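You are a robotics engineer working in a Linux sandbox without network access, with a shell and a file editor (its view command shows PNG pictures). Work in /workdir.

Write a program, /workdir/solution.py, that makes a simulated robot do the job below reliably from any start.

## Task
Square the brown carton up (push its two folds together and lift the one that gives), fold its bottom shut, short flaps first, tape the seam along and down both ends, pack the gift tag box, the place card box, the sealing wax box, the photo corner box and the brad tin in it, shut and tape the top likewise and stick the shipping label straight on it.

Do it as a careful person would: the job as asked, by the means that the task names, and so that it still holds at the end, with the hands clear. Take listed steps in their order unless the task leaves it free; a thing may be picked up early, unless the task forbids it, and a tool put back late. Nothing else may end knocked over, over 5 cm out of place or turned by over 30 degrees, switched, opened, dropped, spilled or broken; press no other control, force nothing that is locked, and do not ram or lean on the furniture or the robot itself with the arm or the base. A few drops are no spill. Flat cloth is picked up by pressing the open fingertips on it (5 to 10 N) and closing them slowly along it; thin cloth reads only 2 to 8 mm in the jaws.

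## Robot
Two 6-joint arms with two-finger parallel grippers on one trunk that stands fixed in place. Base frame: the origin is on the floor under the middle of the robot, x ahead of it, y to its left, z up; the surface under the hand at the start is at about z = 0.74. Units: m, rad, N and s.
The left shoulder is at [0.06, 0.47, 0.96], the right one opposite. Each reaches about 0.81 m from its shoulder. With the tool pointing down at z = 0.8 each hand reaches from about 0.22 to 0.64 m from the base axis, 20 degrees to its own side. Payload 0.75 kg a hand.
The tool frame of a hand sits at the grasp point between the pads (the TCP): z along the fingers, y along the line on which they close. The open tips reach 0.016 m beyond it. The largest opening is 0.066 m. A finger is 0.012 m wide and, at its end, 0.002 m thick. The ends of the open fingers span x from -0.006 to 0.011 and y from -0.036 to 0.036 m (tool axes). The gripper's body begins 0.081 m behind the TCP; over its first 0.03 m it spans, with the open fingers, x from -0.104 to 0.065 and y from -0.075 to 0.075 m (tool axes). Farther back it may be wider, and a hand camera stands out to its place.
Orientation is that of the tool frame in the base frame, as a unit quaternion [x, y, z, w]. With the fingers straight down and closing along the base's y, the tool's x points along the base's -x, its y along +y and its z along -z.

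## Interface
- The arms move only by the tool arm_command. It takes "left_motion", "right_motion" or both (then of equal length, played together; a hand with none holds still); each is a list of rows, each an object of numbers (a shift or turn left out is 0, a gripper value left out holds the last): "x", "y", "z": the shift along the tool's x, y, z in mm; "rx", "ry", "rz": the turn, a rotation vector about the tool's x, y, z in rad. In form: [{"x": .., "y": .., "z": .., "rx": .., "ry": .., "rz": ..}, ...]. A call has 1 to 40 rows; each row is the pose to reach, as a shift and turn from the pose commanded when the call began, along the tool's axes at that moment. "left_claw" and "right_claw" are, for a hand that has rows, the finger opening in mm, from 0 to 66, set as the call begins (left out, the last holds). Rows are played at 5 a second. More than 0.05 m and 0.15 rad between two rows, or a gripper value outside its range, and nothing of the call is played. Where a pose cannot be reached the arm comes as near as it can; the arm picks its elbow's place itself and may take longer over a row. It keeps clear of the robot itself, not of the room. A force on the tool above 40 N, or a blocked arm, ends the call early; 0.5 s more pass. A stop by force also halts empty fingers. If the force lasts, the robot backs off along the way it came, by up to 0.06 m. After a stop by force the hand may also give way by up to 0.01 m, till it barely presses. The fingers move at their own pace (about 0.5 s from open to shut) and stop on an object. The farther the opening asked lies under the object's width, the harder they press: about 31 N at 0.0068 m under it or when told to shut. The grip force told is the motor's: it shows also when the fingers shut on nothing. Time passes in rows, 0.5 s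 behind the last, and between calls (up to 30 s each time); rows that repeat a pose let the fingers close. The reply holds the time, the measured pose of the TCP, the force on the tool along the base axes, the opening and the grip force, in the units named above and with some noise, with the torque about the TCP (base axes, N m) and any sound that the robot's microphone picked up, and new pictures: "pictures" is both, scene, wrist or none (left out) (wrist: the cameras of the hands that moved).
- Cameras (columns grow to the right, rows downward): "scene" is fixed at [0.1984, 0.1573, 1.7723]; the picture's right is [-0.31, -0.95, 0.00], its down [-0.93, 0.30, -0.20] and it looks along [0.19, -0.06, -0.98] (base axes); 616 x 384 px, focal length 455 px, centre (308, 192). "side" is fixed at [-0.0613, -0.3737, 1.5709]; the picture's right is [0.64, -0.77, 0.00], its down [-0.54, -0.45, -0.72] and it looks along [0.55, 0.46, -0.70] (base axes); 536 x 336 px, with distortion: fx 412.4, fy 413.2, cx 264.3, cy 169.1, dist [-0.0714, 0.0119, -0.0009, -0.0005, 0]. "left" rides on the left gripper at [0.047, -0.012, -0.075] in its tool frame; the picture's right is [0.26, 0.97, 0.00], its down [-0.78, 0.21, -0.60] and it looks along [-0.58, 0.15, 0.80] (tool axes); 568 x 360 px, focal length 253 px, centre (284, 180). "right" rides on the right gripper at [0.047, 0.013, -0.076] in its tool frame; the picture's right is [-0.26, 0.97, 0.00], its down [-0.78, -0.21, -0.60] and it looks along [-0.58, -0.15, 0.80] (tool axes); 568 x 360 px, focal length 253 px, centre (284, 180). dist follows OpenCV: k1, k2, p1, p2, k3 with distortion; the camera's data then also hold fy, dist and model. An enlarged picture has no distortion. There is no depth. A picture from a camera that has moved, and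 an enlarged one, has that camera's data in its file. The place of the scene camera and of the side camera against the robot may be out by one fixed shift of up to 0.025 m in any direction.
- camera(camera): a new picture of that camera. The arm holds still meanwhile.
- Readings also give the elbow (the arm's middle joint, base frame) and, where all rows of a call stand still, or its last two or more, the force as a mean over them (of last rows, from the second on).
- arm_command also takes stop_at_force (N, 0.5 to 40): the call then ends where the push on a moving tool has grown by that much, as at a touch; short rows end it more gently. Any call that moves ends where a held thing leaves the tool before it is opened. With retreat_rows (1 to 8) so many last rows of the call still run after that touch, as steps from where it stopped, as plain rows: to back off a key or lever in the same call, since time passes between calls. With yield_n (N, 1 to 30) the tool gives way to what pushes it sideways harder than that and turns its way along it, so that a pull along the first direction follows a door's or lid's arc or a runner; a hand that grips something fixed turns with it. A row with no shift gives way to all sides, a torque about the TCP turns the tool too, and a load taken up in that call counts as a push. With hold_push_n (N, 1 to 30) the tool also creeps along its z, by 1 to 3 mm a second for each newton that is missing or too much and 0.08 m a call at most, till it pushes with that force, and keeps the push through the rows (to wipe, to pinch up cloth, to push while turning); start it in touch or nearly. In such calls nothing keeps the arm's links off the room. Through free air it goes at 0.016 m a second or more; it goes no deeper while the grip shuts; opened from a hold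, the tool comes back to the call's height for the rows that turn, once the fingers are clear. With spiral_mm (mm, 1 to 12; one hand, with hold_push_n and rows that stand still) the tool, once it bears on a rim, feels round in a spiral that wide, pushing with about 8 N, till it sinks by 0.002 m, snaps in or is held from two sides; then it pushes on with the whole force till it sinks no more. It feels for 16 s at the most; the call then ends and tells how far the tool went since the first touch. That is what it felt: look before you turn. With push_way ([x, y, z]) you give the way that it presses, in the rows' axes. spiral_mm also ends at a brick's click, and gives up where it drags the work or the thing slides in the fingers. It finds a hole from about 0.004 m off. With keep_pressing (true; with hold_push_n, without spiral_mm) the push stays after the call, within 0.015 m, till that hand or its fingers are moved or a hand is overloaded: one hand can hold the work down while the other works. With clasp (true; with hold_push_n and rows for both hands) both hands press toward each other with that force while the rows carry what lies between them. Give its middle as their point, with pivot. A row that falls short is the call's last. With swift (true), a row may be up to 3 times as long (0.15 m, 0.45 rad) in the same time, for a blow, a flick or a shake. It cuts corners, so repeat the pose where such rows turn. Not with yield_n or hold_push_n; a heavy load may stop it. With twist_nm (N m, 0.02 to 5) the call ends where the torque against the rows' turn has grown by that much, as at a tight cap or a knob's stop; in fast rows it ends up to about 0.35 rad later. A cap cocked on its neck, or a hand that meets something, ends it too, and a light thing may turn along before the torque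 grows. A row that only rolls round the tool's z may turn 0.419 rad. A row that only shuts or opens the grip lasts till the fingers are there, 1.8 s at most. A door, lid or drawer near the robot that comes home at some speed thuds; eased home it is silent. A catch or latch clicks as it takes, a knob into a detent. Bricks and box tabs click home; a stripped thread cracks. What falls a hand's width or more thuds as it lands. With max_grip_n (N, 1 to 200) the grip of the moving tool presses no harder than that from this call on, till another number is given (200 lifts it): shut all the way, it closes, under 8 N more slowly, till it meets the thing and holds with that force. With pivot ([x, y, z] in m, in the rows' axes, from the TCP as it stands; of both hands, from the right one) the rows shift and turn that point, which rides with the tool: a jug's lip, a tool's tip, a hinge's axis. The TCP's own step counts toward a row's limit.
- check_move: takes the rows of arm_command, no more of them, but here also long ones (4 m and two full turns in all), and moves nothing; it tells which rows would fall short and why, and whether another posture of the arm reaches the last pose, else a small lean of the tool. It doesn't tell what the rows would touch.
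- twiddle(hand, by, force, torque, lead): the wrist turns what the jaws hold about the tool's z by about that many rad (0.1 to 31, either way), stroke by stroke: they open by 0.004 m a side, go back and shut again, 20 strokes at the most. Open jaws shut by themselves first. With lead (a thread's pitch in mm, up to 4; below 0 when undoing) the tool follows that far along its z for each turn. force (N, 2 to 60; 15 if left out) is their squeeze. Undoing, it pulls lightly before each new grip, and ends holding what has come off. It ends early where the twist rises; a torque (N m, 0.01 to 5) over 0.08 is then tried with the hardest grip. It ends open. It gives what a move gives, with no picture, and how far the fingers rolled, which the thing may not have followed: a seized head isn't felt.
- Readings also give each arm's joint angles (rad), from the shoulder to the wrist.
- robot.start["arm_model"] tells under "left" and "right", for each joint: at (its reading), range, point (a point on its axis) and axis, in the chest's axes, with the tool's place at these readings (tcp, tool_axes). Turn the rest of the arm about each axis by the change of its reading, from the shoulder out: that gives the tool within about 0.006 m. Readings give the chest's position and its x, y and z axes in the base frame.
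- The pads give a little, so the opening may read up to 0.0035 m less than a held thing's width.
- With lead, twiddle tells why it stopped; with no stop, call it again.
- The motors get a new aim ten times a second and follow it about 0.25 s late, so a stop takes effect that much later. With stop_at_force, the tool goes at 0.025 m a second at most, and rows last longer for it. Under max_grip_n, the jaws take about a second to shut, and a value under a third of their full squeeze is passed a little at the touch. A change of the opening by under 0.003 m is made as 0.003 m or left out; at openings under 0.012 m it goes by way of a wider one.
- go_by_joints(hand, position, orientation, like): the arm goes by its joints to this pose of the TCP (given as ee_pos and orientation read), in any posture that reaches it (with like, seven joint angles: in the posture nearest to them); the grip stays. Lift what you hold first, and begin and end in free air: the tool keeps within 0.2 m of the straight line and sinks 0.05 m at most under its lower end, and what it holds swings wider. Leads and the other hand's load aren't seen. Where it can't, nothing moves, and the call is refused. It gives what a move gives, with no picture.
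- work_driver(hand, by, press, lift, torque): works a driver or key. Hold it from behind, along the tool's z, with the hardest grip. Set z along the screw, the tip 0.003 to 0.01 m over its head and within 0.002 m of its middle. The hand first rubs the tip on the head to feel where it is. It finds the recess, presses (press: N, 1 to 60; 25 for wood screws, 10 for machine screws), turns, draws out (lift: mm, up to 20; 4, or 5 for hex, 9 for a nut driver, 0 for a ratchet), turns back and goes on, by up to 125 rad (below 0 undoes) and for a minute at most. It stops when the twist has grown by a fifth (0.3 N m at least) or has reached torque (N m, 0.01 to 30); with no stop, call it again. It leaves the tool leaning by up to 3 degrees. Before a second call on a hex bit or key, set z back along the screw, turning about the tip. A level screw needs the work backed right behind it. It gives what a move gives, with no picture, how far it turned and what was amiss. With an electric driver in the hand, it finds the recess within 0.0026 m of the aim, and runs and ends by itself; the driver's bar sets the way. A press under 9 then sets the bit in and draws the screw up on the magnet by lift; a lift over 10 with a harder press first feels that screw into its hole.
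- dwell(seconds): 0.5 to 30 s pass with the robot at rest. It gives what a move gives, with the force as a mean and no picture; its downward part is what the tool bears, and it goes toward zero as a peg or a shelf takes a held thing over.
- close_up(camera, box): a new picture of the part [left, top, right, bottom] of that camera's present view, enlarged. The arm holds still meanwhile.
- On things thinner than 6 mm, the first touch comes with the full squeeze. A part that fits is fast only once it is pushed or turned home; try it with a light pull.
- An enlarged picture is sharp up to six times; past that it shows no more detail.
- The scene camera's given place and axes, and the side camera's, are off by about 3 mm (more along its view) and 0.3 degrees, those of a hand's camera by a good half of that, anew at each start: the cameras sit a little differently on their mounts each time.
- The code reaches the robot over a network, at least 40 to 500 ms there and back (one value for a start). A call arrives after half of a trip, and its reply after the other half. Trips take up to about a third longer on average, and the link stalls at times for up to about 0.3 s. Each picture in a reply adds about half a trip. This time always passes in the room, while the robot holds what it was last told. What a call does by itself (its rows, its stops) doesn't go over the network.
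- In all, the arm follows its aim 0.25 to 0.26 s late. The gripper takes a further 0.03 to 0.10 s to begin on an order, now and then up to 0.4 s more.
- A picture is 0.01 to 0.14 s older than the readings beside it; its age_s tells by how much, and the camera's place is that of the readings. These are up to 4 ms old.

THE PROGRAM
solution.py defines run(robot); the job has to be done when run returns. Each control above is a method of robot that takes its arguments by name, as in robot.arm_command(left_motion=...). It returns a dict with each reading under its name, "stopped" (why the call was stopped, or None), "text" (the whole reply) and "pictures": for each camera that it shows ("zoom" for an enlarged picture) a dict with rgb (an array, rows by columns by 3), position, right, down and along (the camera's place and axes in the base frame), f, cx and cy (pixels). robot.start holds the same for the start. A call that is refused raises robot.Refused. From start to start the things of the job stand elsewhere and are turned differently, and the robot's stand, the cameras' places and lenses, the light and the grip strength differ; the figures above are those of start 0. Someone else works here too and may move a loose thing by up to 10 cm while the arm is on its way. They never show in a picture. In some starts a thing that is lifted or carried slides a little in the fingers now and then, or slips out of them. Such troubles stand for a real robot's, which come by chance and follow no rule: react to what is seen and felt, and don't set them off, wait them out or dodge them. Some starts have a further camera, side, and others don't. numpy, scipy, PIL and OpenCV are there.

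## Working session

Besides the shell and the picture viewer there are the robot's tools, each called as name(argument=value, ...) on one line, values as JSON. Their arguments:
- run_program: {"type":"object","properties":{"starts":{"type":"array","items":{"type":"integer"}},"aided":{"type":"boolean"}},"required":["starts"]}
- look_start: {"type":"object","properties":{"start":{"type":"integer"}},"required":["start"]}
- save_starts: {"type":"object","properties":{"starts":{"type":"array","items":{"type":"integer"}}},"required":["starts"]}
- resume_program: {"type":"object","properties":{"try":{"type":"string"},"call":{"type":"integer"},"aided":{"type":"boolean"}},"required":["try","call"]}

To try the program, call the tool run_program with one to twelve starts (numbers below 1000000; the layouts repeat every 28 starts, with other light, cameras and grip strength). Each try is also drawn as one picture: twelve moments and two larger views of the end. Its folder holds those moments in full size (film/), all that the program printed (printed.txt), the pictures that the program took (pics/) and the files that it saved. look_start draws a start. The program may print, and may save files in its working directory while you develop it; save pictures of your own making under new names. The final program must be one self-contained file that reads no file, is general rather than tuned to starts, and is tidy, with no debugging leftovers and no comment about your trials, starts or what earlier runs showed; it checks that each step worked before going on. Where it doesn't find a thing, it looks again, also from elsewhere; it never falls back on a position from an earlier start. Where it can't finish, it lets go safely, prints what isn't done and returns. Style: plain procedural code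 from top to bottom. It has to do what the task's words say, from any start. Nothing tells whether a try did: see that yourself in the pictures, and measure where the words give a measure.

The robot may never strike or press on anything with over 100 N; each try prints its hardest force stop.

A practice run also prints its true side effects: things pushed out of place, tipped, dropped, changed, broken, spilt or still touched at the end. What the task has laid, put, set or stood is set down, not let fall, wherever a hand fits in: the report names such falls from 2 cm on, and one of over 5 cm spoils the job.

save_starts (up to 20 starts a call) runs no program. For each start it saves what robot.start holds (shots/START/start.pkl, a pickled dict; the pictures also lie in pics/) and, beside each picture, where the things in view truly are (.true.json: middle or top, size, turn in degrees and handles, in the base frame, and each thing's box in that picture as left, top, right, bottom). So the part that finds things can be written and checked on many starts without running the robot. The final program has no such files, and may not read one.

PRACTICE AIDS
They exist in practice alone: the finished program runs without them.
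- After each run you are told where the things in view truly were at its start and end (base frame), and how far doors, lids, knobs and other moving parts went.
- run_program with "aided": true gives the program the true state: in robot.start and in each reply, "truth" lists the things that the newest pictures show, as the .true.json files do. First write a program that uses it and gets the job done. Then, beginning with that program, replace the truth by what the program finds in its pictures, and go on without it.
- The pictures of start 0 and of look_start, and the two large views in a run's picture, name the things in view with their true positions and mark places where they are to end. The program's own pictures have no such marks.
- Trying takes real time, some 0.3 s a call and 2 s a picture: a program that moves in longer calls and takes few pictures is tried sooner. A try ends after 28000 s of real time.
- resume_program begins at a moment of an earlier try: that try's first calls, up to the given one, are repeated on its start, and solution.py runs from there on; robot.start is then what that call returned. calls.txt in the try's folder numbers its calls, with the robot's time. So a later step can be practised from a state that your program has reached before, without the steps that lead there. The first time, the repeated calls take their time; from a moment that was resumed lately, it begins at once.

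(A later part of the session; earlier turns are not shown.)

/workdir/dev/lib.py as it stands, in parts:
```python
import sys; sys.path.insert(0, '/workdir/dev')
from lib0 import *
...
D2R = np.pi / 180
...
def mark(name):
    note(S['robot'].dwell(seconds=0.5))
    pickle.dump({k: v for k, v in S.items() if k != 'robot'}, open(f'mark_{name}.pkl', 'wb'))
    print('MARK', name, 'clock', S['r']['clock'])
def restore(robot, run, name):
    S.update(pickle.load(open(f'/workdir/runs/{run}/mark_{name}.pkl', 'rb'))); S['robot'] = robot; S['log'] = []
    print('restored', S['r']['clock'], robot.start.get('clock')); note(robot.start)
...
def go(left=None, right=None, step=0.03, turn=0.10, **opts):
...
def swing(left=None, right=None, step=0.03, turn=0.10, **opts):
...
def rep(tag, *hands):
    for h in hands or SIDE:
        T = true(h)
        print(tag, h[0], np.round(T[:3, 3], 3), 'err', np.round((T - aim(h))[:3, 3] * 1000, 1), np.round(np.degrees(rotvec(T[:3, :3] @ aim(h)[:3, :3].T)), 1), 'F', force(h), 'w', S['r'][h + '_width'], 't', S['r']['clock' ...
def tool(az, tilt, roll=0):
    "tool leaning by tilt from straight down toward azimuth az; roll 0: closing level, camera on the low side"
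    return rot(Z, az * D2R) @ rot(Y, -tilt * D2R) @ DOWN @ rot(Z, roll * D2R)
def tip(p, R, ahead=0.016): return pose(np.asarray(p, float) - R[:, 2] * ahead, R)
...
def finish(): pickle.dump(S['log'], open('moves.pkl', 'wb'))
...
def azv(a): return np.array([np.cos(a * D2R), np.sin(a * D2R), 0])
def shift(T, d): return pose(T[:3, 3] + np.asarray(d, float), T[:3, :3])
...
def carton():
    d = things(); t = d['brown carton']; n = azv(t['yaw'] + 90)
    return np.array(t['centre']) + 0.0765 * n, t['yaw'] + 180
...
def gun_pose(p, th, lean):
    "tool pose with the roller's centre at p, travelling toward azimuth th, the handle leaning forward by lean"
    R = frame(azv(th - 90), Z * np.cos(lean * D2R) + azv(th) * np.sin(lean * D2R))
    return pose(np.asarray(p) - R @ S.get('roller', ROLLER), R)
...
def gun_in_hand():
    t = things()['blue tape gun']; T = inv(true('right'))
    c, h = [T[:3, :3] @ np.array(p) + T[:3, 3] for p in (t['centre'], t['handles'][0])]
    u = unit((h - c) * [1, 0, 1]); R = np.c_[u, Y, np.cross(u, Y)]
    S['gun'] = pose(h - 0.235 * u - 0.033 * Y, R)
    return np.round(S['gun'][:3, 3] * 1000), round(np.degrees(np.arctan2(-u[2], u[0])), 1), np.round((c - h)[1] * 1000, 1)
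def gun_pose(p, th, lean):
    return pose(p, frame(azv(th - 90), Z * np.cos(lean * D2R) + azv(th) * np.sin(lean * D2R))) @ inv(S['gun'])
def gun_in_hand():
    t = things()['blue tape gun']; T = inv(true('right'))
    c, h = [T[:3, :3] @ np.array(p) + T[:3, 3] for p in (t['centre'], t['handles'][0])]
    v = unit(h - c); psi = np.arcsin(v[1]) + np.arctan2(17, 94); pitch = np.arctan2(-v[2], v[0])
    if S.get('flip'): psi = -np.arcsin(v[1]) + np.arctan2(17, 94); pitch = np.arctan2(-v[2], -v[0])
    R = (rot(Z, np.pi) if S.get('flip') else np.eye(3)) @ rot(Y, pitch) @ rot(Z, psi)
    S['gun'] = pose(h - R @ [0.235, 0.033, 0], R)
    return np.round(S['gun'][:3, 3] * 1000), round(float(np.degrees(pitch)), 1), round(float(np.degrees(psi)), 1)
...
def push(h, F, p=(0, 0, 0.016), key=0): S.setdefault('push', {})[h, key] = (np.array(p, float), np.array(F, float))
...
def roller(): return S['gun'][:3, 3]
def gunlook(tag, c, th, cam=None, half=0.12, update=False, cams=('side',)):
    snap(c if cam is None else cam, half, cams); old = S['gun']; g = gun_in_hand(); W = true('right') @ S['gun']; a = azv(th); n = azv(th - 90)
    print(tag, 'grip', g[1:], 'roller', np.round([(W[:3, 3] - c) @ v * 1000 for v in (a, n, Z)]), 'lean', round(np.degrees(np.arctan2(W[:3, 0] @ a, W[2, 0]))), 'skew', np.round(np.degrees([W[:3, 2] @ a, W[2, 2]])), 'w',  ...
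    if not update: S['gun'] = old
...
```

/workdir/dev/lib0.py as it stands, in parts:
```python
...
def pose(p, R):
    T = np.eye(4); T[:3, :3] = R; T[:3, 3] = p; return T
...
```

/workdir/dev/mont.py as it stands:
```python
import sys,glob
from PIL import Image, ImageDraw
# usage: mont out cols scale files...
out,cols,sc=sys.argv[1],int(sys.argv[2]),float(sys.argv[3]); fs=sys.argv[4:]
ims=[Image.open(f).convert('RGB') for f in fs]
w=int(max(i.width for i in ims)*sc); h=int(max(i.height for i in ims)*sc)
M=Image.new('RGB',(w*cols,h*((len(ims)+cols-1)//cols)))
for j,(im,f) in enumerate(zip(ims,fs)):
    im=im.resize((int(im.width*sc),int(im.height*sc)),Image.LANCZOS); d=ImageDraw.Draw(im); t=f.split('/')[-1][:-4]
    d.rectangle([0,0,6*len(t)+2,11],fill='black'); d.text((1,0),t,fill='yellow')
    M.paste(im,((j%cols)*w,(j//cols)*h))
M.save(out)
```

```bash
cd /workdir; cat > solution.py <<'EOF'
import sys; sys.path.insert(0, '/workdir/dev')
from steps import *
def run(robot):
    restore(robot, '071_start5', 'end')
    c, th = carton(); c[2] = 0.9135; a = azv(th); n = azv(th - 90); c -= 0.003 * a; cam = c + 0.10 * a - 0.01 * Z
    G = lambda s, z, lean: gun_pose(c + s * a + z * Z, th, lean)
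    push('right', -5 * Z, roller()); go(right=G(0.095, 0.0125, 20), step=0.008)
    H = lambda z: tip(c - 0.03 * a + 0.05 * n + z * Z, tool(-85, 45, 0))
    swing(left=shift(H(0.05), 0.04 * n), left_claw=0); go(left=H(0.02)); push('left', [0, 0, -1]); go(left=H(0.003), step=0.01); push('left', [0, 0, -12]); go(left=H(0.003), hold=2); rep('hold', 'left')
    gunlook('held', c, th, c, 0.2, cams=('side', 'scene'))
    mark('held2')
    go(right=G(0.112, 0.0125, 25), step=0.004)
    push('right', 0 * Z, roller()); go(right=[G(0.13, 0.012, 35), G(0.133, -0.003, 58)], step=0.005); gunlook('round', c, th, cam, 0.08, cams=('scene',))
    go(right=G(0.126, -0.003, 62), step=0.003)
    for f, z in ((2, -0.004), (4, -0.01), (4.5, -0.03), (4.5, -0.055)):
        push('right', -f * a, roller()); go(right=G(0.126, z, 62), step=0.004); gunlook((f, z), c, th, cam, 0.08, cams=('scene',))
    mark('far')
    push('right', 0 * a, roller()); go(right=G(0.135, -0.055, 55), step=0.004)
    for s, z, l in ((0.14, -0.06, 40), (0.15, -0.065, 25), (0.17, -0.07, 10), (0.2, 0.0, 10), (0.15, 0.09, 10), (0.02, 0.09, 0)):
        go(right=G(s, z, l), step=0.008); gunlook((s, z, l), c, th, cam, 0.1, cams=('scene',))
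    finish()
EOF
```

```text
(no output)
```

resume_program(try="071_start5", call=139, aided=true)

```text
start 5: the program ran to its end; ended at 325 s after 34 calls; force stops 0; side effects: order carton back bottom is still touched; order tape gun is still touched; picture: runs/074_start5/film.png
truly, at the start (base frame, m): brown carton middle [0.43, 0.09, 0.742], turned -90.0 degrees; gift tag box middle [0.52, 0.39, 0.759], turned -93.0 degrees; brown carton inside top [0.388, 0.09, 0.818], turned -90.0 degrees; place card box middle [0.52, 0.3, 0.76], turned -87.0 degrees; sealing wax box middle [0.385, 0.39, 0.757], turned -87.0 degrees; photo corner box middle [0.41, 0.3, 0.758], turned -93.0 degrees; brad tin middle [0.33, 0.3, 0.756], turned -90.0 degrees; shipping label middle [0.414, -0.425, 0.815], turned -90.0 degrees; brown carton back bottom flap middle [0.344, -0.06, 0.751], turned to 0.0 degrees (shut 90.0, open 0.0); brown carton back wall middle [0.43, -0.06, 0.751], turned to 178.0 degrees (shut 90.0, open 0.0); order tray middle [0.435, 0.345, 0.745], turned -90.0 degrees; brown carton front bottom flap middle [0.344, 0.09, 0.742], turned to 0.0 degrees (shut 90.0, open 0.0); brown carton back top flap middle [0.517, -0.06, 0.751], turned to 0.0 degrees (shut 90.0, open 0.0); brown carton left bottom flap middle [0.348, 0.125, 0.748], turned to 0.0 degrees (shut 90.0, open 0.0); brown carton left wall middle [0.43, 0.125, 0.748], turned to 2.0 degrees (shut 90.0, open 0.0); blue tape gun middle [0.446, -0.265, 0.769], turned 0.0 degrees
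truly, at the end (base frame, m): brown carton middle [0.345, -0.083, 0.864], turned -41.0 degrees; gift tag box middle [0.52, 0.39, 0.759], turned -93.0 degrees; brown carton inside top [0.395, -0.026, 0.906], turned -41.0 degrees; place card box middle [0.52, 0.3, 0.76], turned -87.0 degrees; sealing wax box middle [0.385, 0.39, 0.757], turned -87.0 degrees; photo corner box middle [0.41, 0.3, 0.758], turned -93.0 degrees; brad tin middle [0.33, 0.3, 0.756], turned -90.0 degrees; shipping label middle [0.414, -0.425, 0.815], turned -90.0 degrees; brown carton back bottom flap middle [0.425, -0.001, 0.912], turned to 90.4 degrees (shut 90.0, open 0.0); blue tape gun middle [0.421, -0.046, 1.144], turned 103.0 degrees; brown carton back wall middle [0.451, 0.028, 0.864], turned to 92.5 degrees (shut 90.0, open 0.0); brown carton right bottom flap middle [0.454, -0.075, 0.905], turned to 94.0 degrees (shut 90.0, open 0.0); brown carton front bottom flap middle [0.37, -0.055, 0.912], turned to 90.3 degrees (shut 90.0, open 0.0); brown carton left bottom flap middle [0.341, 0.02, 0.905], turned to 95.5 degrees (shut 90.0, open 0.0); brown carton right wall middle [0.482, -0.101, 0.864], turned to 87.5 degrees (shut 90.0, open 0.0); brown carton back top flap middle [0.45, 0.028, 0.778], turned to 0.9 degrees (shut 90.0, open 0.0)
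truly, parts that move: brown carton back bottom flap turns from 90 (shut) to 0 (open) degrees: 0 at the start, 0 to 90.4 on the way, 90.4 at the end; brown carton back wall turns from 90 (shut) to 0 (open) degrees: 178 at the start, 92.5 to 178 on the way, 92.5 at the end; brown carton front bottom flap turns from 90 (shut) to 0 (open) degrees: 0 at the start, 0 to 90.4 on the way, 90.3 at the end; brown carton back top flap turns from 90 (shut) to 0 (open) degrees: 0 at the start, 0 to 1.1 on the way, 0.9 at the end; brown carton left bottom flap turns from 90 (shut) to 0 (open) degrees: 0 at the start, 0 to 95.5 on the way, 95.5 at the end; brown carton left wall turns from 90 (shut) to 0 (open) degrees: 2 at the start, 2 to 87.4 on the way, 87.4 at the end; brown carton right bottom flap turns from 90 (shut) to 0 (open) degrees: 94 at the start, 94 to 94 on the way, 94 at the end; brown carton right wall turns from 90 (shut) to 0 (open) degrees: 87.4 at the start, 87.4 to 87.5 on the way, 87.5 at the end
restored 268.1 268.1
TEXT 270.8 ['heard: rip']
hold l [ 0.45  -0.001  0.93 ] err [-1.8 -3.3  2.5] [-0.5 -0.2 -0.4] F [ 2.6 -3.1 26.9] w 0.0 t 279.6
held grip (5.3, -0.5) roller [91.  1. 11.] lean 21 skew [-0. -0.] w 21.9 24.5 [ 0.3942 -0.0263] 139.0
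MARK held2 clock 281.9
TEXT 284.6 ['heard: rip']
round grip (4.9, 0.4) roller [138.   1.  -7.] lean 57 skew [-0. -0.] w 21.9 24.3 [ 0.3952 -0.0263] 139.0
(2, -0.004) grip (5.1, -0.0) roller [124.   2.  -5.] lean 62 skew [-0.  0.] w 21.9 23.9 [ 0.3952 -0.0263] 139.0
(4, -0.01) grip (4.7, 1.1) roller [124.   0. -18.] lean 61 skew [-1. -0.] w 21.9 24.4 [ 0.3952 -0.0253] 139.0
(4.5, -0.03) grip (4.2, 2.4) roller [125.  -2. -39.] lean 59 skew [-2. -0.] w 22.1 24.4 [ 0.3952 -0.0253] 139.0
(4.5, -0.055) grip (4.3, 2.3) roller [124.  -3. -66.] lean 59 skew [-2. -1.] w 22.1 23.9 [ 0.3952 -0.0253] 139.0
MARK far clock 302.9
(0.14, -0.06, 40) grip (4.5, 2.8) roller [152.  -2. -65.] lean 37 skew [-0. -1.] w 22.1 24.5 [ 0.3952 -0.0253] 139.0
(0.15, -0.065, 25) grip (4.4, 3.2) roller [164.  -3. -70.] lean 21 skew [-1. -1.] w 22.1 24.0 [ 0.3952 -0.0253] 139.0
TEXT 311.3 ['heard: snap']
(0.17, -0.07, 10) grip (4.6, 2.3) roller [185.  -1. -65.] lean 7 skew [ 0. -0.] w 22.1 23.6 [ 0.3952 -0.0253] 139.0
(0.2, 0.0, 10) grip (6.1, 1.6) roller [208.   3.  -1.] lean 8 skew [0. 0.] w 21.9 23.8 [ 0.3952 -0.0253] 139.0
(0.15, 0.09, 10) grip (5.8, 1.6) roller [157.   4.  89.] lean 8 skew [0. 0.] w 21.9 24.4 [ 0.3952 -0.0253] 139.0
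(0.02, 0.09, 0) grip (6.3, 0.3) roller [23.  3. 90.] lean -1 skew [-0.  1.] w 21.9 23.7 [ 0.3952 -0.0253] 139.0
```

```bash
cd /workdir; python3 dev/mont.py tmp/m.png 4 0.75 runs/074_start5/s*.png; grep dwell runs/074_start5/calls.txt | tail -2
```

```text
147 281.9 s dwell
160 302.9 s dwell
```

View /workdir/tmp/m.png

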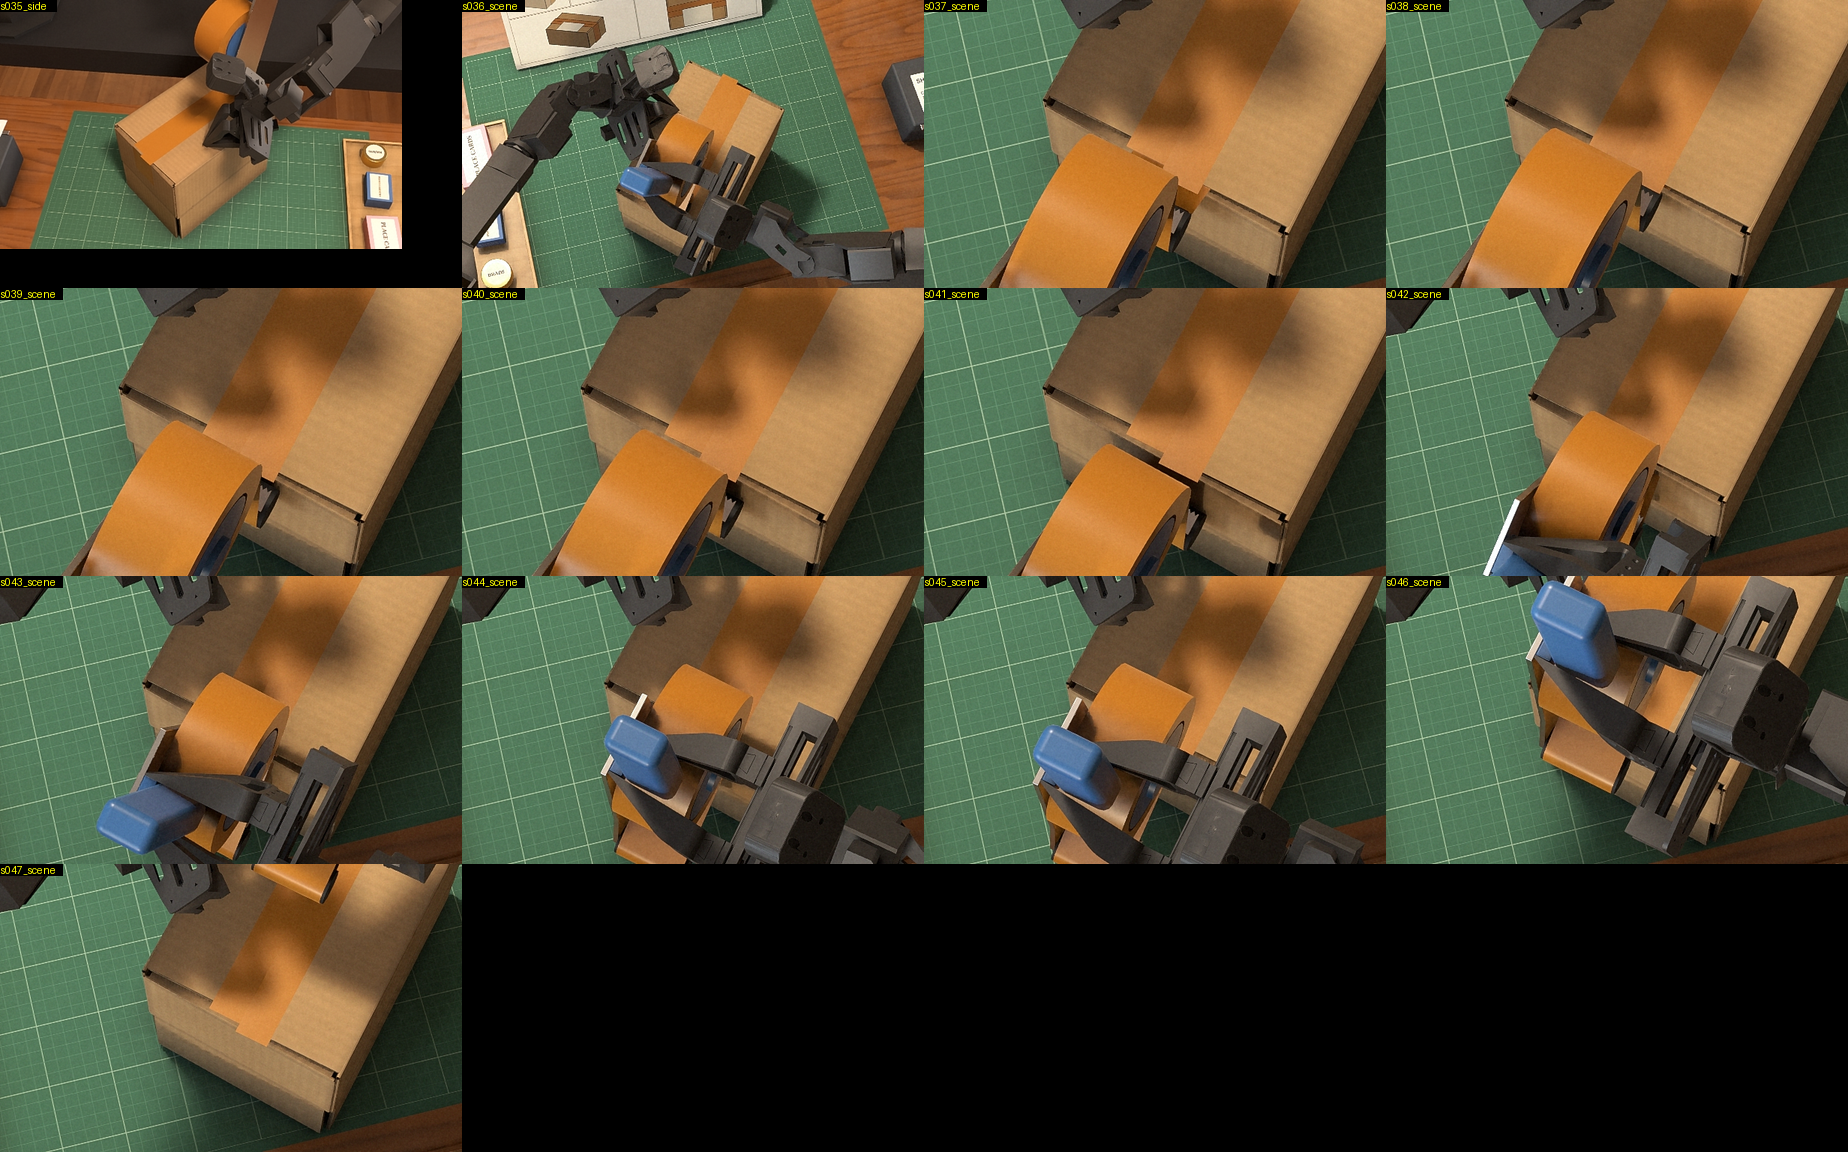

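```bash
cd /workdir
cat > solution.py <<'EOF'
import sys; sys.path.insert(0, '/workdir/dev')
from steps import *
def run(robot):
    restore(robot, '074_start5', 'held2')
    c, th = carton(); c[2] = 0.9135; a = azv(th); n = azv(th - 90); c -= 0.003 * a; cam = c + 0.10 * a - 0.01 * Z
    G = lambda s, z, lean: gun_pose(c + s * a + z * Z, th, lean)
    go(right=G(0.112, 0.0125, 25), step=0.004)
    push('right', 0 * Z, roller()); go(right=[G(0.13, 0.012, 35), G(0.133, 0.0, 58), G(0.133, 0.003, 82)], step=0.005); gunlook('round', c, th, cam, 0.08, cams=('scene',))
    go(right=G(0.126, 0.003, 82), step=0.003)
    for f, z in ((3, 0.002), (6, 0.0), (6, -0.015), (6, -0.03), (8, -0.045)):
        push('right', -f * a, roller()); go(right=G(0.126, z, 82), step=0.004); gunlook((f, z), c, th, cam, 0.08, cams=('scene',))
    mark('far')
    push('right', 0 * a, roller()); go(right=G(0.135, -0.055, 65), step=0.004)
    for s, z, l in ((0.14, -0.06, 40), (0.15, -0.065, 25), (0.17, -0.07, 10), (0.2, 0.0, 10), (0.15, 0.09, 10), (0.02, 0.09, 0)):
        go(right=G(s, z, l), step=0.008)
    gunlook((s, z, l), c, th, cam, 0.1, cams=('scene',))
    finish()
EOF
```

```text
(no output)
```

resume_program(try="074_start5", call=147, aided=true)

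```text
start 5: the program ran to its end; ended at 329 s after 24 calls; force stops 0; side effects: order carton back bottom is still touched; order tape gun is still touched; picture: runs/075_start5/film.png
truly, at the start (base frame, m): brown carton middle [0.43, 0.09, 0.742], turned -90.0 degrees; gift tag box middle [0.52, 0.39, 0.759], turned -93.0 degrees; brown carton inside top [0.388, 0.09, 0.818], turned -90.0 degrees; place card box middle [0.52, 0.3, 0.76], turned -87.0 degrees; sealing wax box middle [0.385, 0.39, 0.757], turned -87.0 degrees; photo corner box middle [0.41, 0.3, 0.758], turned -93.0 degrees; brad tin middle [0.33, 0.3, 0.756], turned -90.0 degrees; shipping label middle [0.414, -0.425, 0.815], turned -90.0 degrees; brown carton back bottom flap middle [0.344, -0.06, 0.751], turned to 0.0 degrees (shut 90.0, open 0.0); brown carton back wall middle [0.43, -0.06, 0.751], turned to 178.0 degrees (shut 90.0, open 0.0); order tray middle [0.435, 0.345, 0.745], turned -90.0 degrees; brown carton front bottom flap middle [0.344, 0.09, 0.742], turned to 0.0 degrees (shut 90.0, open 0.0); brown carton back top flap middle [0.517, -0.06, 0.751], turned to 0.0 degrees (shut 90.0, open 0.0); brown carton left bottom flap middle [0.348, 0.125, 0.748], turned to 0.0 degrees (shut 90.0, open 0.0); brown carton left wall middle [0.43, 0.125, 0.748], turned to 2.0 degrees (shut 90.0, open 0.0); blue tape gun middle [0.446, -0.265, 0.769], turned 0.0 degrees
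truly, at the end (base frame, m): brown carton middle [0.345, -0.083, 0.864], turned -41.0 degrees; gift tag box middle [0.52, 0.39, 0.759], turned -93.0 degrees; brown carton inside top [0.395, -0.026, 0.906], turned -41.0 degrees; place card box middle [0.52, 0.3, 0.76], turned -87.0 degrees; sealing wax box middle [0.385, 0.39, 0.757], turned -87.0 degrees; photo corner box middle [0.41, 0.3, 0.758], turned -93.0 degrees; brad tin middle [0.33, 0.3, 0.756], turned -90.0 degrees; shipping label middle [0.414, -0.425, 0.815], turned -90.0 degrees; brown carton back bottom flap middle [0.425, -0.001, 0.912], turned to 90.4 degrees (shut 90.0, open 0.0); blue tape gun middle [0.42, -0.045, 1.143], turned 74.0 degrees; brown carton back wall middle [0.451, 0.028, 0.864], turned to 92.5 degrees (shut 90.0, open 0.0); brown carton right bottom flap middle [0.454, -0.075, 0.905], turned to 94.0 degrees (shut 90.0, open 0.0); brown carton front bottom flap middle [0.37, -0.055, 0.912], turned to 90.3 degrees (shut 90.0, open 0.0); brown carton left bottom flap middle [0.341, 0.02, 0.905], turned to 95.5 degrees (shut 90.0, open 0.0); brown carton right wall middle [0.482, -0.101, 0.864], turned to 87.5 degrees (shut 90.0, open 0.0); brown carton back top flap middle [0.45, 0.028, 0.778], turned to 0.9 degrees (shut 90.0, open 0.0)
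truly, parts that move: brown carton back bottom flap turns from 90 (shut) to 0 (open) degrees: 0 at the start, 0 to 90.4 on the way, 90.4 at the end; brown carton back wall turns from 90 (shut) to 0 (open) degrees: 178 at the start, 92.5 to 178 on the way, 92.5 at the end; brown carton front bottom flap turns from 90 (shut) to 0 (open) degrees: 0 at the start, 0 to 90.4 on the way, 90.3 at the end; brown carton back top flap turns from 90 (shut) to 0 (open) degrees: 0 at the start, 0 to 1.1 on the way, 0.9 at the end; brown carton left bottom flap turns from 90 (shut) to 0 (open) degrees: 0 at the start, 0 to 95.5 on the way, 95.5 at the end; brown carton left wall turns from 90 (shut) to 0 (open) degrees: 2 at the start, 2 to 87.4 on the way, 87.4 at the end; brown carton right bottom flap turns from 90 (shut) to 0 (open) degrees: 94 at the start, 94 to 94 on the way, 94 at the end; brown carton right wall turns from 90 (shut) to 0 (open) degrees: 87.4 at the start, 87.4 to 87.5 on the way, 87.5 at the end
restored 281.9 281.9
TEXT 284.6 ['heard: rip']
round grip (5.4, -0.2) roller [135.   2.  -1.] lean 82 skew [0. 0.] w 21.9 24.9 [ 0.3952 -0.0263] 139.0
TEXT 297.7 ['heard: rip']
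(3, 0.002) grip (4.0, 1.1) roller [125.  -3.  -5.] lean 80 skew [-1.  0.] w 21.9 23.7 [ 0.3952 -0.0253] 139.0
(6, 0.0) grip (3.3, 4.3) roller [125.  -5. -16.] lean 77 skew [-3.  0.] w 22.7 24.0 [ 0.3952 -0.0253] 139.0
TEXT 301.5 ['heard: rip']
(6, -0.015) grip (3.0, 5.3) roller [125.  -9. -39.] lean 76 skew [-4. -0.] w 23.0 24.3 [ 0.3952 -0.0253] 139.0
(6, -0.03) grip (2.5, 6.1) roller [125. -10. -55.] lean 75 skew [-4. -1.] w 23.0 23.7 [ 0.3952 -0.0253] 139.0
(8, -0.045) grip (1.5, 9.1) roller [126. -12. -81.] lean 72 skew [-6. -1.] w 24.0 24.0 [ 0.3952 -0.0253] 139.0
MARK far clock 307.6
TEXT 320.2 ['heard: snap']
(0.02, 0.09, 0) grip (9.1, 1.2) roller [27. 10. 90.] lean -2 skew [0. 3.] w 22.1 24.1 [ 0.3952 -0.0253] 139.0
```

```bash
cd /workdir; python3 dev/mont.py tmp/m.png 4 0.7 runs/075_start5/s*.png; grep dwell runs/075_start5/calls.txt | tail -1
```

```text
163 307.6 s dwell
```

View /workdir/tmp/m.png

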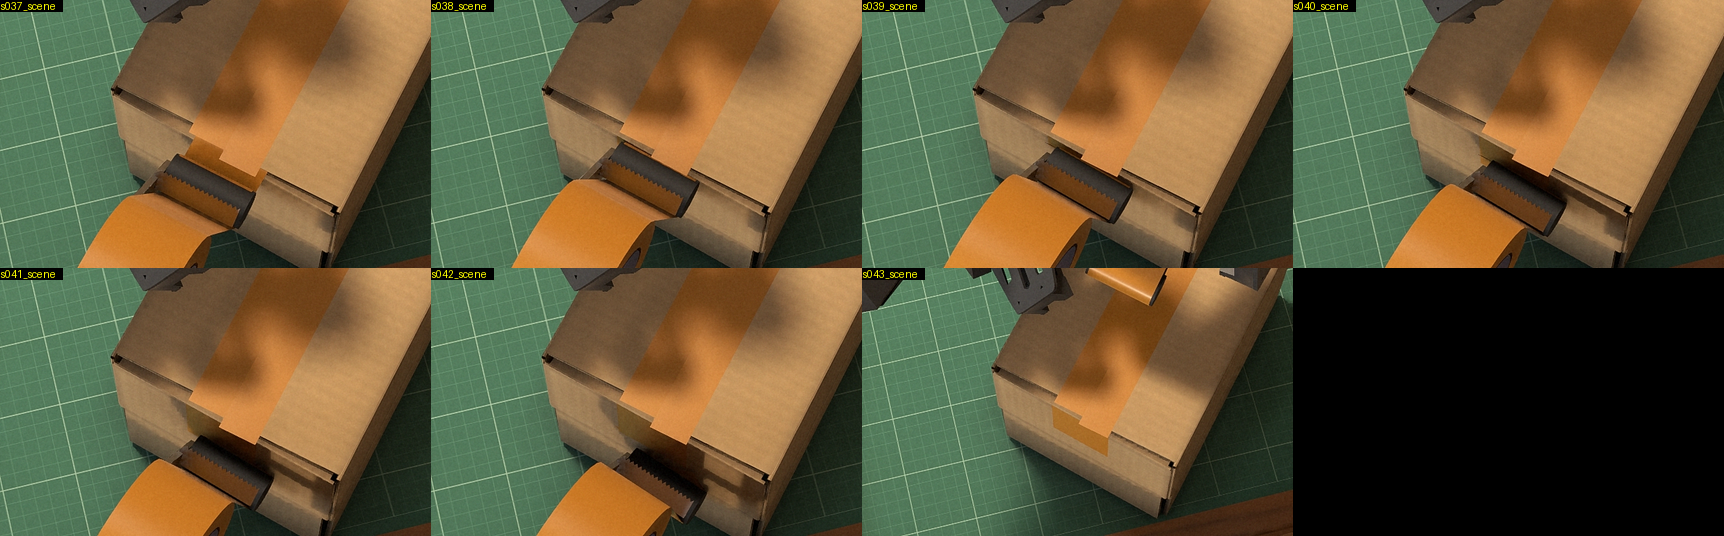

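```bash
cd /workdir
cat > solution.py <<'EOF'
import sys; sys.path.insert(0, '/workdir/dev')
from steps import *
def run(robot):
    restore(robot, '074_start5', 'held2')
    c, th = carton(); c[2] = 0.9135; a = azv(th); n = azv(th - 90); c -= 0.003 * a; cam = c + 0.10 * a - 0.01 * Z
    G = lambda s, z, lean: gun_pose(c + s * a + z * Z, th, lean)
    go(right=G(0.112, 0.0125, 25), step=0.004)
    push('right', 0 * Z, roller()); go(right=[G(0.13, 0.012, 35), G(0.133, 0.004, 62), G(0.126, 0.004, 62)], step=0.005); gunlook('round', c, th, cam, 0.08, cams=('scene',))
    push('right', -7 * a, roller()); go(right=[G(0.126, 0.003, 62), G(0.126, 0.0, 62), G(0.126, -0.04, 62)], step=0.006); print(S['r']['right_width'], S['r']['clock'])
    gunlook('down', c, th, cam, 0.08, cams=('scene',))
    push('right', 0 * a, roller()); go(right=G(0.135, -0.045, 55), step=0.004)
    for s, z, l in ((0.14, -0.05, 40), (0.15, -0.055, 25), (0.17, -0.055, 10), (0.2, 0.0, 10), (0.15, 0.09, 10), (0.02, 0.09, 0)):
        go(right=G(s, z, l), step=0.008); print(s, z, l)
    gunlook((s, z, l), c, th, cam, 0.1, cams=('scene',))
    mark('taped')
    finish()
EOF
```

```text
(no output)
```

resume_program(try="074_start5", call=147, aided=true)

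```text
start 5: the program ran to its end; ended at 315 s after 14 calls; force stops 0; side effects: order carton back bottom is still touched; order tape gun is still touched; picture: runs/076_start5/film.png
truly, at the start (base frame, m): brown carton middle [0.43, 0.09, 0.742], turned -90.0 degrees; gift tag box middle [0.52, 0.39, 0.759], turned -93.0 degrees; brown carton inside top [0.388, 0.09, 0.818], turned -90.0 degrees; place card box middle [0.52, 0.3, 0.76], turned -87.0 degrees; sealing wax box middle [0.385, 0.39, 0.757], turned -87.0 degrees; photo corner box middle [0.41, 0.3, 0.758], turned -93.0 degrees; brad tin middle [0.33, 0.3, 0.756], turned -90.0 degrees; shipping label middle [0.414, -0.425, 0.815], turned -90.0 degrees; brown carton back bottom flap middle [0.344, -0.06, 0.751], turned to 0.0 degrees (shut 90.0, open 0.0); brown carton back wall middle [0.43, -0.06, 0.751], turned to 178.0 degrees (shut 90.0, open 0.0); order tray middle [0.435, 0.345, 0.745], turned -90.0 degrees; brown carton front bottom flap middle [0.344, 0.09, 0.742], turned to 0.0 degrees (shut 90.0, open 0.0); brown carton back top flap middle [0.517, -0.06, 0.751], turned to 0.0 degrees (shut 90.0, open 0.0); brown carton left bottom flap middle [0.348, 0.125, 0.748], turned to 0.0 degrees (shut 90.0, open 0.0); brown carton left wall middle [0.43, 0.125, 0.748], turned to 2.0 degrees (shut 90.0, open 0.0); blue tape gun middle [0.446, -0.265, 0.769], turned 0.0 degrees
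truly, at the end (base frame, m): brown carton middle [0.345, -0.083, 0.864], turned -41.0 degrees; gift tag box middle [0.52, 0.39, 0.759], turned -93.0 degrees; brown carton inside top [0.395, -0.026, 0.906], turned -41.0 degrees; place card box middle [0.52, 0.3, 0.76], turned -87.0 degrees; sealing wax box middle [0.385, 0.39, 0.757], turned -87.0 degrees; photo corner box middle [0.41, 0.3, 0.758], turned -93.0 degrees; brad tin middle [0.33, 0.3, 0.756], turned -90.0 degrees; shipping label middle [0.414, -0.425, 0.815], turned -90.0 degrees; brown carton back bottom flap middle [0.426, -0.001, 0.912], turned to 90.4 degrees (shut 90.0, open 0.0); blue tape gun middle [0.42, -0.045, 1.143], turned 67.0 degrees; brown carton back wall middle [0.451, 0.028, 0.864], turned to 92.5 degrees (shut 90.0, open 0.0); brown carton right bottom flap middle [0.454, -0.075, 0.905], turned to 94.0 degrees (shut 90.0, open 0.0); brown carton front bottom flap middle [0.37, -0.055, 0.912], turned to 90.3 degrees (shut 90.0, open 0.0); brown carton left bottom flap middle [0.341, 0.02, 0.905], turned to 95.5 degrees (shut 90.0, open 0.0); brown carton right wall middle [0.482, -0.101, 0.864], turned to 87.5 degrees (shut 90.0, open 0.0); brown carton back top flap middle [0.45, 0.027, 0.778], turned to 0.9 degrees (shut 90.0, open 0.0)
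truly, parts that move: brown carton back bottom flap turns from 90 (shut) to 0 (open) degrees: 0 at the start, 0 to 90.4 on the way, 90.4 at the end; brown carton back wall turns from 90 (shut) to 0 (open) degrees: 178 at the start, 92.5 to 178 on the way, 92.5 at the end; brown carton front bottom flap turns from 90 (shut) to 0 (open) degrees: 0 at the start, 0 to 90.4 on the way, 90.3 at the end; brown carton back top flap turns from 90 (shut) to 0 (open) degrees: 0 at the start, 0 to 0.9 on the way, 0.9 at the end; brown carton left bottom flap turns from 90 (shut) to 0 (open) degrees: 0 at the start, 0 to 95.5 on the way, 95.5 at the end; brown carton left wall turns from 90 (shut) to 0 (open) degrees: 2 at the start, 2 to 2 on the way, 2 at the end; brown carton right bottom flap turns from 90 (shut) to 0 (open) degrees: 94 at the start, 94 to 94 on the way, 94 at the end; brown carton right wall turns from 90 (shut) to 0 (open) degrees: 87.4 at the start, 87.4 to 87.5 on the way, 87.5 at the end
restored 281.9 281.9
TEXT 284.6 ['heard: rip']
round grip (5.0, -0.0) roller [128.   0.   0.] lean 61 skew [-0.  0.] w 21.9 24.3 [ 0.3952 -0.0263] 139.0
TEXT 294.8 ['heard: rip']
0.0232 294.8
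down grip (3.3, 7.1) roller [125.  -4. -62.] lean 55 skew [-4. -1.] w 23.2 24.9 [ 0.3952 -0.0253] 139.0
0.14 -0.05 40
0.15 -0.055 25
0.17 -0.055 10
TEXT 304.7 ['heard: snap']
0.2 0.0 10
0.15 0.09 10
0.02 0.09 0
(0.02, 0.09, 0) grip (9.5, 0.8) roller [24. 12. 89.] lean -1 skew [0. 4.] w 21.9 23.5 [ 0.3952 -0.0253] 139.0
MARK taped clock 315.4
```

```bash
cd /workdir; python3 dev/mont.py tmp/m.png 4 0.8 runs/076_start5/s*.png; grep dwell runs/076_start5/calls.txt | tail -1
```

```text
161 315.4 s dwell
```

View /workdir/tmp/m.png

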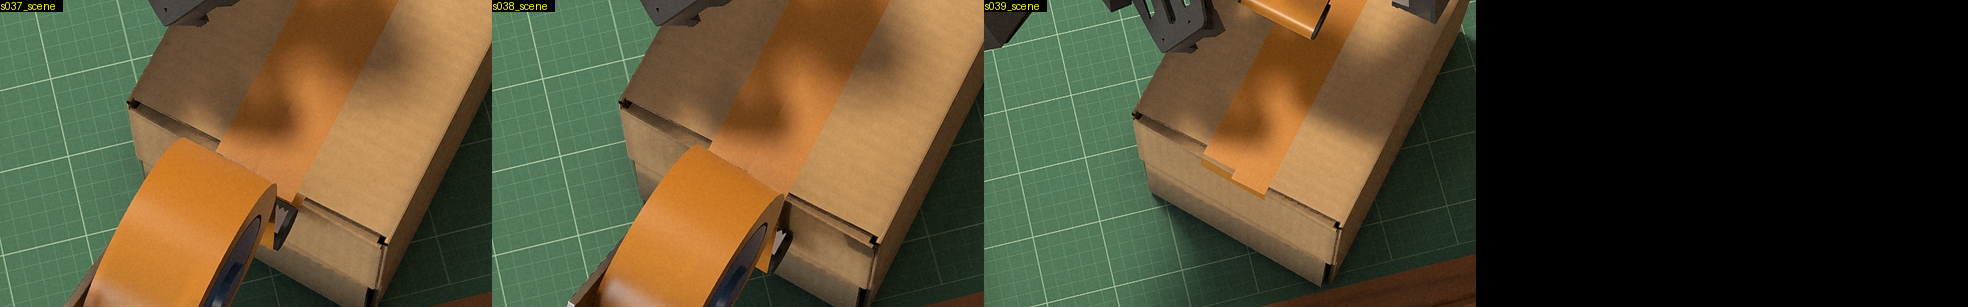

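```bash
cd /workdir; cat > solution.py <<'EOF'
import sys; sys.path.insert(0, '/workdir/dev')
from steps import *
def run(robot):
    restore(robot, '074_start5', 'held2')
    c, th = carton(); c[2] = 0.9135; a = azv(th); n = azv(th - 90); c -= 0.003 * a; cam = c + 0.11 * a - 0.02 * Z
    G = lambda s, z, lean: gun_pose(c + s * a + z * Z, th, lean)
    go(right=G(0.112, 0.0125, 25), step=0.004)
    push('right', 0 * Z, roller()); go(right=[G(0.13, 0.012, 35), G(0.133, 0.004, 62)], step=0.005)
    g0 = S['gun'].copy(); grasp = np.array([0.18, 0.033, 0])
    def twisted(psi): return g0 @ pose(grasp, rot(Z, psi * D2R)) @ pose(-grasp, np.eye(3))
    for lean, f, psi, depth in ((58, 6, 8, -0.025), (58, 9, 12, -0.025), (66, 6, 8, -0.025), (66, 9, 12, -0.035)):
        go(right=[G(0.133, 0.004, lean), G(0.126, 0.004, lean)], step=0.008)
        ways = []
        for t in (0.3, 0.6, 1):
            S['gun'] = twisted(psi * t); ways.append(G(0.126, 0.0, lean))
        ways.append(G(0.126, depth, lean))
        push('right', -f * a, roller()); go(right=ways, step=0.006)
        gunlook((lean, f, psi), c, th, cam, 0.08, cams=('scene',))
        S['gun'] = g0; push('right', 0 * a, roller()); go(right=G(0.165, -0.02, 80), step=0.01); gunlook('off', c, th, cam, 0.06, cams=('scene',))
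    finish()
EOF
```

```text
(no output)
```

resume_program(try="074_start5", call=147, aided=true)

```text
start 5: the program ran to its end; ended at 354 s after 44 calls; force stops 13, the hardest at 40 N; side effects: order carton back bottom is still touched; order tape gun is still touched; picture: runs/077_start5/film.png
truly, at the start (base frame, m): brown carton middle [0.43, 0.09, 0.742], turned -90.0 degrees; gift tag box middle [0.52, 0.39, 0.759], turned -93.0 degrees; brown carton inside top [0.388, 0.09, 0.818], turned -90.0 degrees; place card box middle [0.52, 0.3, 0.76], turned -87.0 degrees; sealing wax box middle [0.385, 0.39, 0.757], turned -87.0 degrees; photo corner box middle [0.41, 0.3, 0.758], turned -93.0 degrees; brad tin middle [0.33, 0.3, 0.756], turned -90.0 degrees; shipping label middle [0.414, -0.425, 0.815], turned -90.0 degrees; brown carton back bottom flap middle [0.344, -0.06, 0.751], turned to 0.0 degrees (shut 90.0, open 0.0); brown carton back wall middle [0.43, -0.06, 0.751], turned to 178.0 degrees (shut 90.0, open 0.0); order tray middle [0.435, 0.345, 0.745], turned -90.0 degrees; brown carton front bottom flap middle [0.344, 0.09, 0.742], turned to 0.0 degrees (shut 90.0, open 0.0); brown carton back top flap middle [0.517, -0.06, 0.751], turned to 0.0 degrees (shut 90.0, open 0.0); brown carton left bottom flap middle [0.348, 0.125, 0.748], turned to 0.0 degrees (shut 90.0, open 0.0); brown carton left wall middle [0.43, 0.125, 0.748], turned to 2.0 degrees (shut 90.0, open 0.0); blue tape gun middle [0.446, -0.265, 0.769], turned 0.0 degrees
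truly, at the end (base frame, m): brown carton middle [0.388, -0.124, 0.864], turned -35.0 degrees; gift tag box middle [0.52, 0.39, 0.759], turned -93.0 degrees; brown carton inside top [0.433, -0.062, 0.906], turned -35.0 degrees; place card box middle [0.52, 0.3, 0.76], turned -87.0 degrees; sealing wax box middle [0.385, 0.39, 0.757], turned -87.0 degrees; photo corner box middle [0.41, 0.3, 0.758], turned -93.0 degrees; brad tin middle [0.33, 0.3, 0.756], turned -90.0 degrees; shipping label middle [0.414, -0.425, 0.815], turned -90.0 degrees; brown carton back bottom flap middle [0.461, -0.034, 0.912], turned to 90.0 degrees (shut 90.0, open 0.0); blue tape gun middle [0.205, 0.135, 0.913], turned -47.0 degrees; brown carton back wall middle [0.483, -0.003, 0.864], turned to 92.5 degrees (shut 90.0, open 0.0); brown carton left bottom flap middle [0.375, -0.022, 0.905], turned to 95.4 degrees (shut 90.0, open 0.0); brown carton front bottom flap middle [0.411, -0.093, 0.912], turned to 90.2 degrees (shut 90.0, open 0.0); brown carton right bottom flap middle [0.497, -0.105, 0.906], turned to 93.9 degrees (shut 90.0, open 0.0); brown carton left wall middle [0.345, 0.001, 0.864], turned to 87.5 degrees (shut 90.0, open 0.0); brown carton back top flap middle [0.483, -0.004, 0.778], turned to 0.7 degrees (shut 90.0, open 0.0)
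truly, parts that move: brown carton back bottom flap turns from 90 (shut) to 0 (open) degrees: 0 at the start, 0 to 90.4 on the way, 90 at the end; brown carton back wall turns from 90 (shut) to 0 (open) degrees: 178 at the start, 92.5 to 178 on the way, 92.5 at the end; brown carton front bottom flap turns from 90 (shut) to 0 (open) degrees: 0 at the start, 0 to 90.4 on the way, 90.2 at the end; brown carton back top flap turns from 90 (shut) to 0 (open) degrees: 0 at the start, 0 to 0.8 on the way, 0.7 at the end; brown carton left bottom flap turns from 90 (shut) to 0 (open) degrees: 0 at the start, 0 to 95.5 on the way, 95.4 at the end; brown carton left wall turns from 90 (shut) to 0 (open) degrees: 2 at the start, 2 to 87.5 on the way, 87.5 at the end; brown carton right bottom flap turns from 90 (shut) to 0 (open) degrees: 94 at the start, 93.9 to 94 on the way, 93.9 at the end; brown carton right wall turns from 90 (shut) to 0 (open) degrees: 87.4 at the start, 87.4 to 87.5 on the way, 87.5 at the end
uld meet the robot's body; short by 0.025 m and 0.035 rad)"]
STOPPED 
STOPPED stopped (right hand): the force on the tool passed its limit at 40 N (the readings are from after the stop); the commanded pose is now the measured one
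off grip (0.5, 0.8) roller [134. -21. -76.] lean 80 skew [-5. -6.] w 21.9 23.7 [ 0.4319 -0.0613] 145.0
TEXT 338.3 ["right hand out of reach, approached as far as the arm can: row 8 (row 8: the arm would meet the robot's body; short by 0.009 m and 0.0 rad)"]
STOPPED 
STOPPED stopped (right hand): the force on the tool passed its limit at 40 N (the readings are from after the stop); the commanded pose is now the measured one
TEXT 341.0 ["right hand out of reach, approached as far as the arm can: row 2 (row 2: the arm would meet the robot's body; short by 0.027 m and 0.035 rad)"]
STOPPED 
STOPPED stopped (right hand): the force on the tool passed its limit at 40 N (the readings are from after the stop); the commanded pose is now the measured one
TEXT 343.6 ["right hand out of reach, approached as far as the arm can: row 2 (row 2: the arm would meet the robot's body; short by 0.026 m and 0.035 rad)"]
STOPPED 
STOPPED stopped (right hand): the force on the tool passed its limit at 40 N (the readings are from after the stop); the commanded pose is now the measured one
(66, 9, 12) grip (0.6, 0.8) roller [ 77. -21. -59.] lean 85 skew [-9. -7.] w 21.9 24.4 [ 0.4319 -0.0613] 145.0
TEXT 346.6 ["right hand out of reach, approached as far as the arm can: row 1 (row 1: the arm would meet the robot's body; short by 0.008 m and 0.017 rad)"]
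STOPPED 
STOPPED stopped (right hand): the force on the tool passed its limit at 40 N (the readings are from after the stop); the commanded pose is now the measured one
TEXT 349.2 ["right hand out of reach, approached as far as the arm can: row 2 (row 2: the arm would meet the robot's body; short by 0.02 m and 0.035 rad)"]
STOPPED 
STOPPED stopped (right hand): the force on the tool passed its limit at 40 N (the readings are from after the stop); the commanded pose is now the measured one
TEXT 351.9 ["right hand out of reach, approached as far as the arm can: row 2 (row 2: the arm would meet the robot's body; short by 0.023 m and 0.035 rad)"]
STOPPED 
STOPPED stopped (right hand): the force on the tool passed its limit at 40 N (the readings are from after the stop); the commanded pose is now the measured one
off grip (0.7, 0.6) roller [119. -23. -67.] lean 83 skew [-5. -7.] w 21.9 23.4 [ 0.4319 -0.0613] 145.0
```

```bash
cd /workdir; python3 dev/mont.py tmp/m.png 4 0.7 runs/077_start5/s0{38,40,42,44}*.png
```

```text
(no output)
```

View /workdir/tmp/m.png

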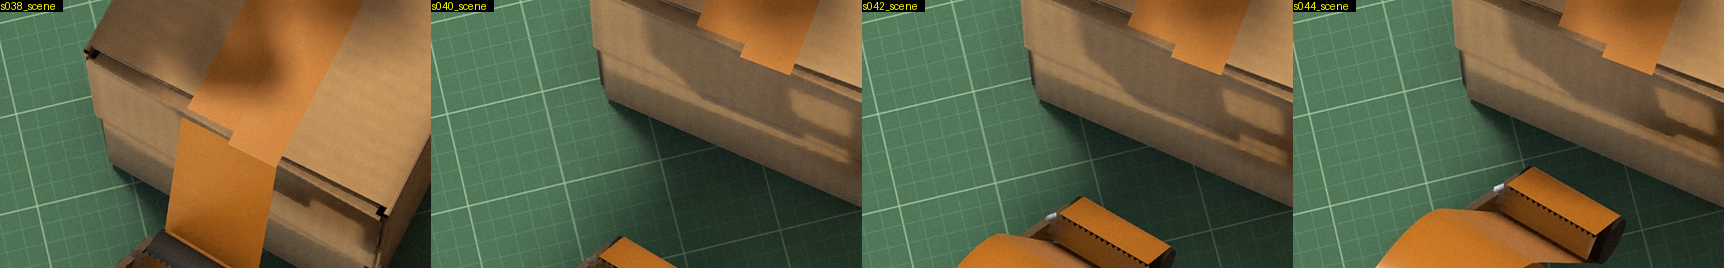

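```bash
cd /workdir; head -22 runs/077_start5/printed.txt | cut -c1-230
```

```text
restored 281.9 281.9
TEXT 284.6 ['heard: rip']
(58, 6, 8) grip (-0.8, 5.1) roller [121. -10.   4.] lean 63 skew [-5.  0.] w 22.7 24.1 [ 0.3952 -0.0263] 139.0
off grip (1.0, 0.6) roller [171. -11. -25.] lean 79 skew [-4. -1.] w 21.9 23.6 [ 0.3952 -0.0263] 139.0
STOPPED stopped in row 4 (right hand): the force on the tool passed its limit at 40 N (t
STOPPED stopped (right hand): the force on the tool passed its limit at 40 N (the readings are from after the stop); the commanded pose is now the measured one
(58, 9, 12) grip (1.5, 0.7) roller [ 74. -15. -53.] lean 75 skew [-8. -6.] w 21.9 23.9 [ 0.433  -0.0621] 144.0
TEXT 311.4 ["right hand out of reach, approached as far as the arm can: row 9 (row 9: the arm would meet the robot's body; short by 0.008 m and 0.017 rad)", 'heard: snap']
STOPPED 
STOPPED stopped (right hand): the arm was blocked; the commanded pose is now the measured one
TEXT 314.3 ["right hand out of reach, approached as far as the arm can: row 2 (row 2: the arm would meet the robot's body; short by 0.026 m and 0.035 rad)"]
STOPPED 
STOPPED stopped (right hand): the force on the tool passed its limit at 40 N (the readings are from after the stop); the commanded pose is now the measured one
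TEXT 316.9 ["right hand out of reach, approached as far as the arm can: row 2 (row 2: the arm would meet the robot's body; short by 0.027 m and 0.035 rad)"]
STOPPED 
STOPPED stopped (right hand): the force on the tool passed its limit at 40 N (the readings are from after the stop) (hand on the robot's body); the commanded pose is now the measured one
off grip (0.5, 0.9) roller [159. -18. -71.] lean 81 skew [-5. -4.] w 21.9 24.5 [ 0.4319 -0.0613] 145.0
(66, 6, 8) grip (0.9, 0.8) roller [ 91. -20. -78.] lean 79 skew [-7. -6.] w 21.9 23.8 [ 0.4319 -0.0613] 145.0
TEXT 326.3 ["right hand out of reach, approached as far as the arm can: row 3 (row 3: the arm would meet the robot's body; short by 0.007 m and 0.017 rad)"]
STOPPED 
STOPPED stopped (right hand): the force on the tool passed its limit at 40 N (the readings are from after the stop); the commanded pose is now the measured one
TEXT 328.9 ["right hand out of reach, approached as far as the arm can: row 2 (row 2: the arm would meet the robot's body; short by 0.025 m and 0.035 rad)"]
```

```bash
cd /workdir; cat > solution.py <<'EOF'
import sys; sys.path.insert(0, '/workdir/dev')
from steps import *
def run(robot):
    restore(robot, '074_start5', 'held2')
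    c, th = carton(); c[2] = 0.9135; a = azv(th); n = azv(th - 90); c -= 0.003 * a; cam = c + 0.11 * a - 0.02 * Z
    G = lambda s, z, lean: gun_pose(c + s * a + z * Z, th, lean)
    go(right=G(0.112, 0.0125, 25), step=0.004); L = 64
    push('right', 0 * Z, roller()); go(right=[G(0.13, 0.012, 35), G(0.133, 0.0, L), G(0.128, 0.0, L)], step=0.005)
    push('right', -3 * a, roller())
    go(right=[G(0.126, 0.0, L)] + [G(0.126 - 0.03 * t, -0.014 * t, L) for t in np.linspace(0.1, 1, 8)], step=0.01)
    gunlook('down', c, th, cam, 0.08, cams=('scene',)); print(S['gun'][:3, 3], gun_in_hand())
    push('right', 0 * a, roller()); go(right=G(0.14, -0.045, 50), step=0.006)
    go(right=[G(*v) for v in ((0.15, -0.05, 25), (0.17, -0.05, 10), (0.2, 0.0, 10), (0.15, 0.09, 10), (0.02, 0.09, 0))], step=0.012)
    gunlook('end', c, th, cam, 0.06, cams=('scene',))
    finish()
EOF
```

```text
(no output)
```

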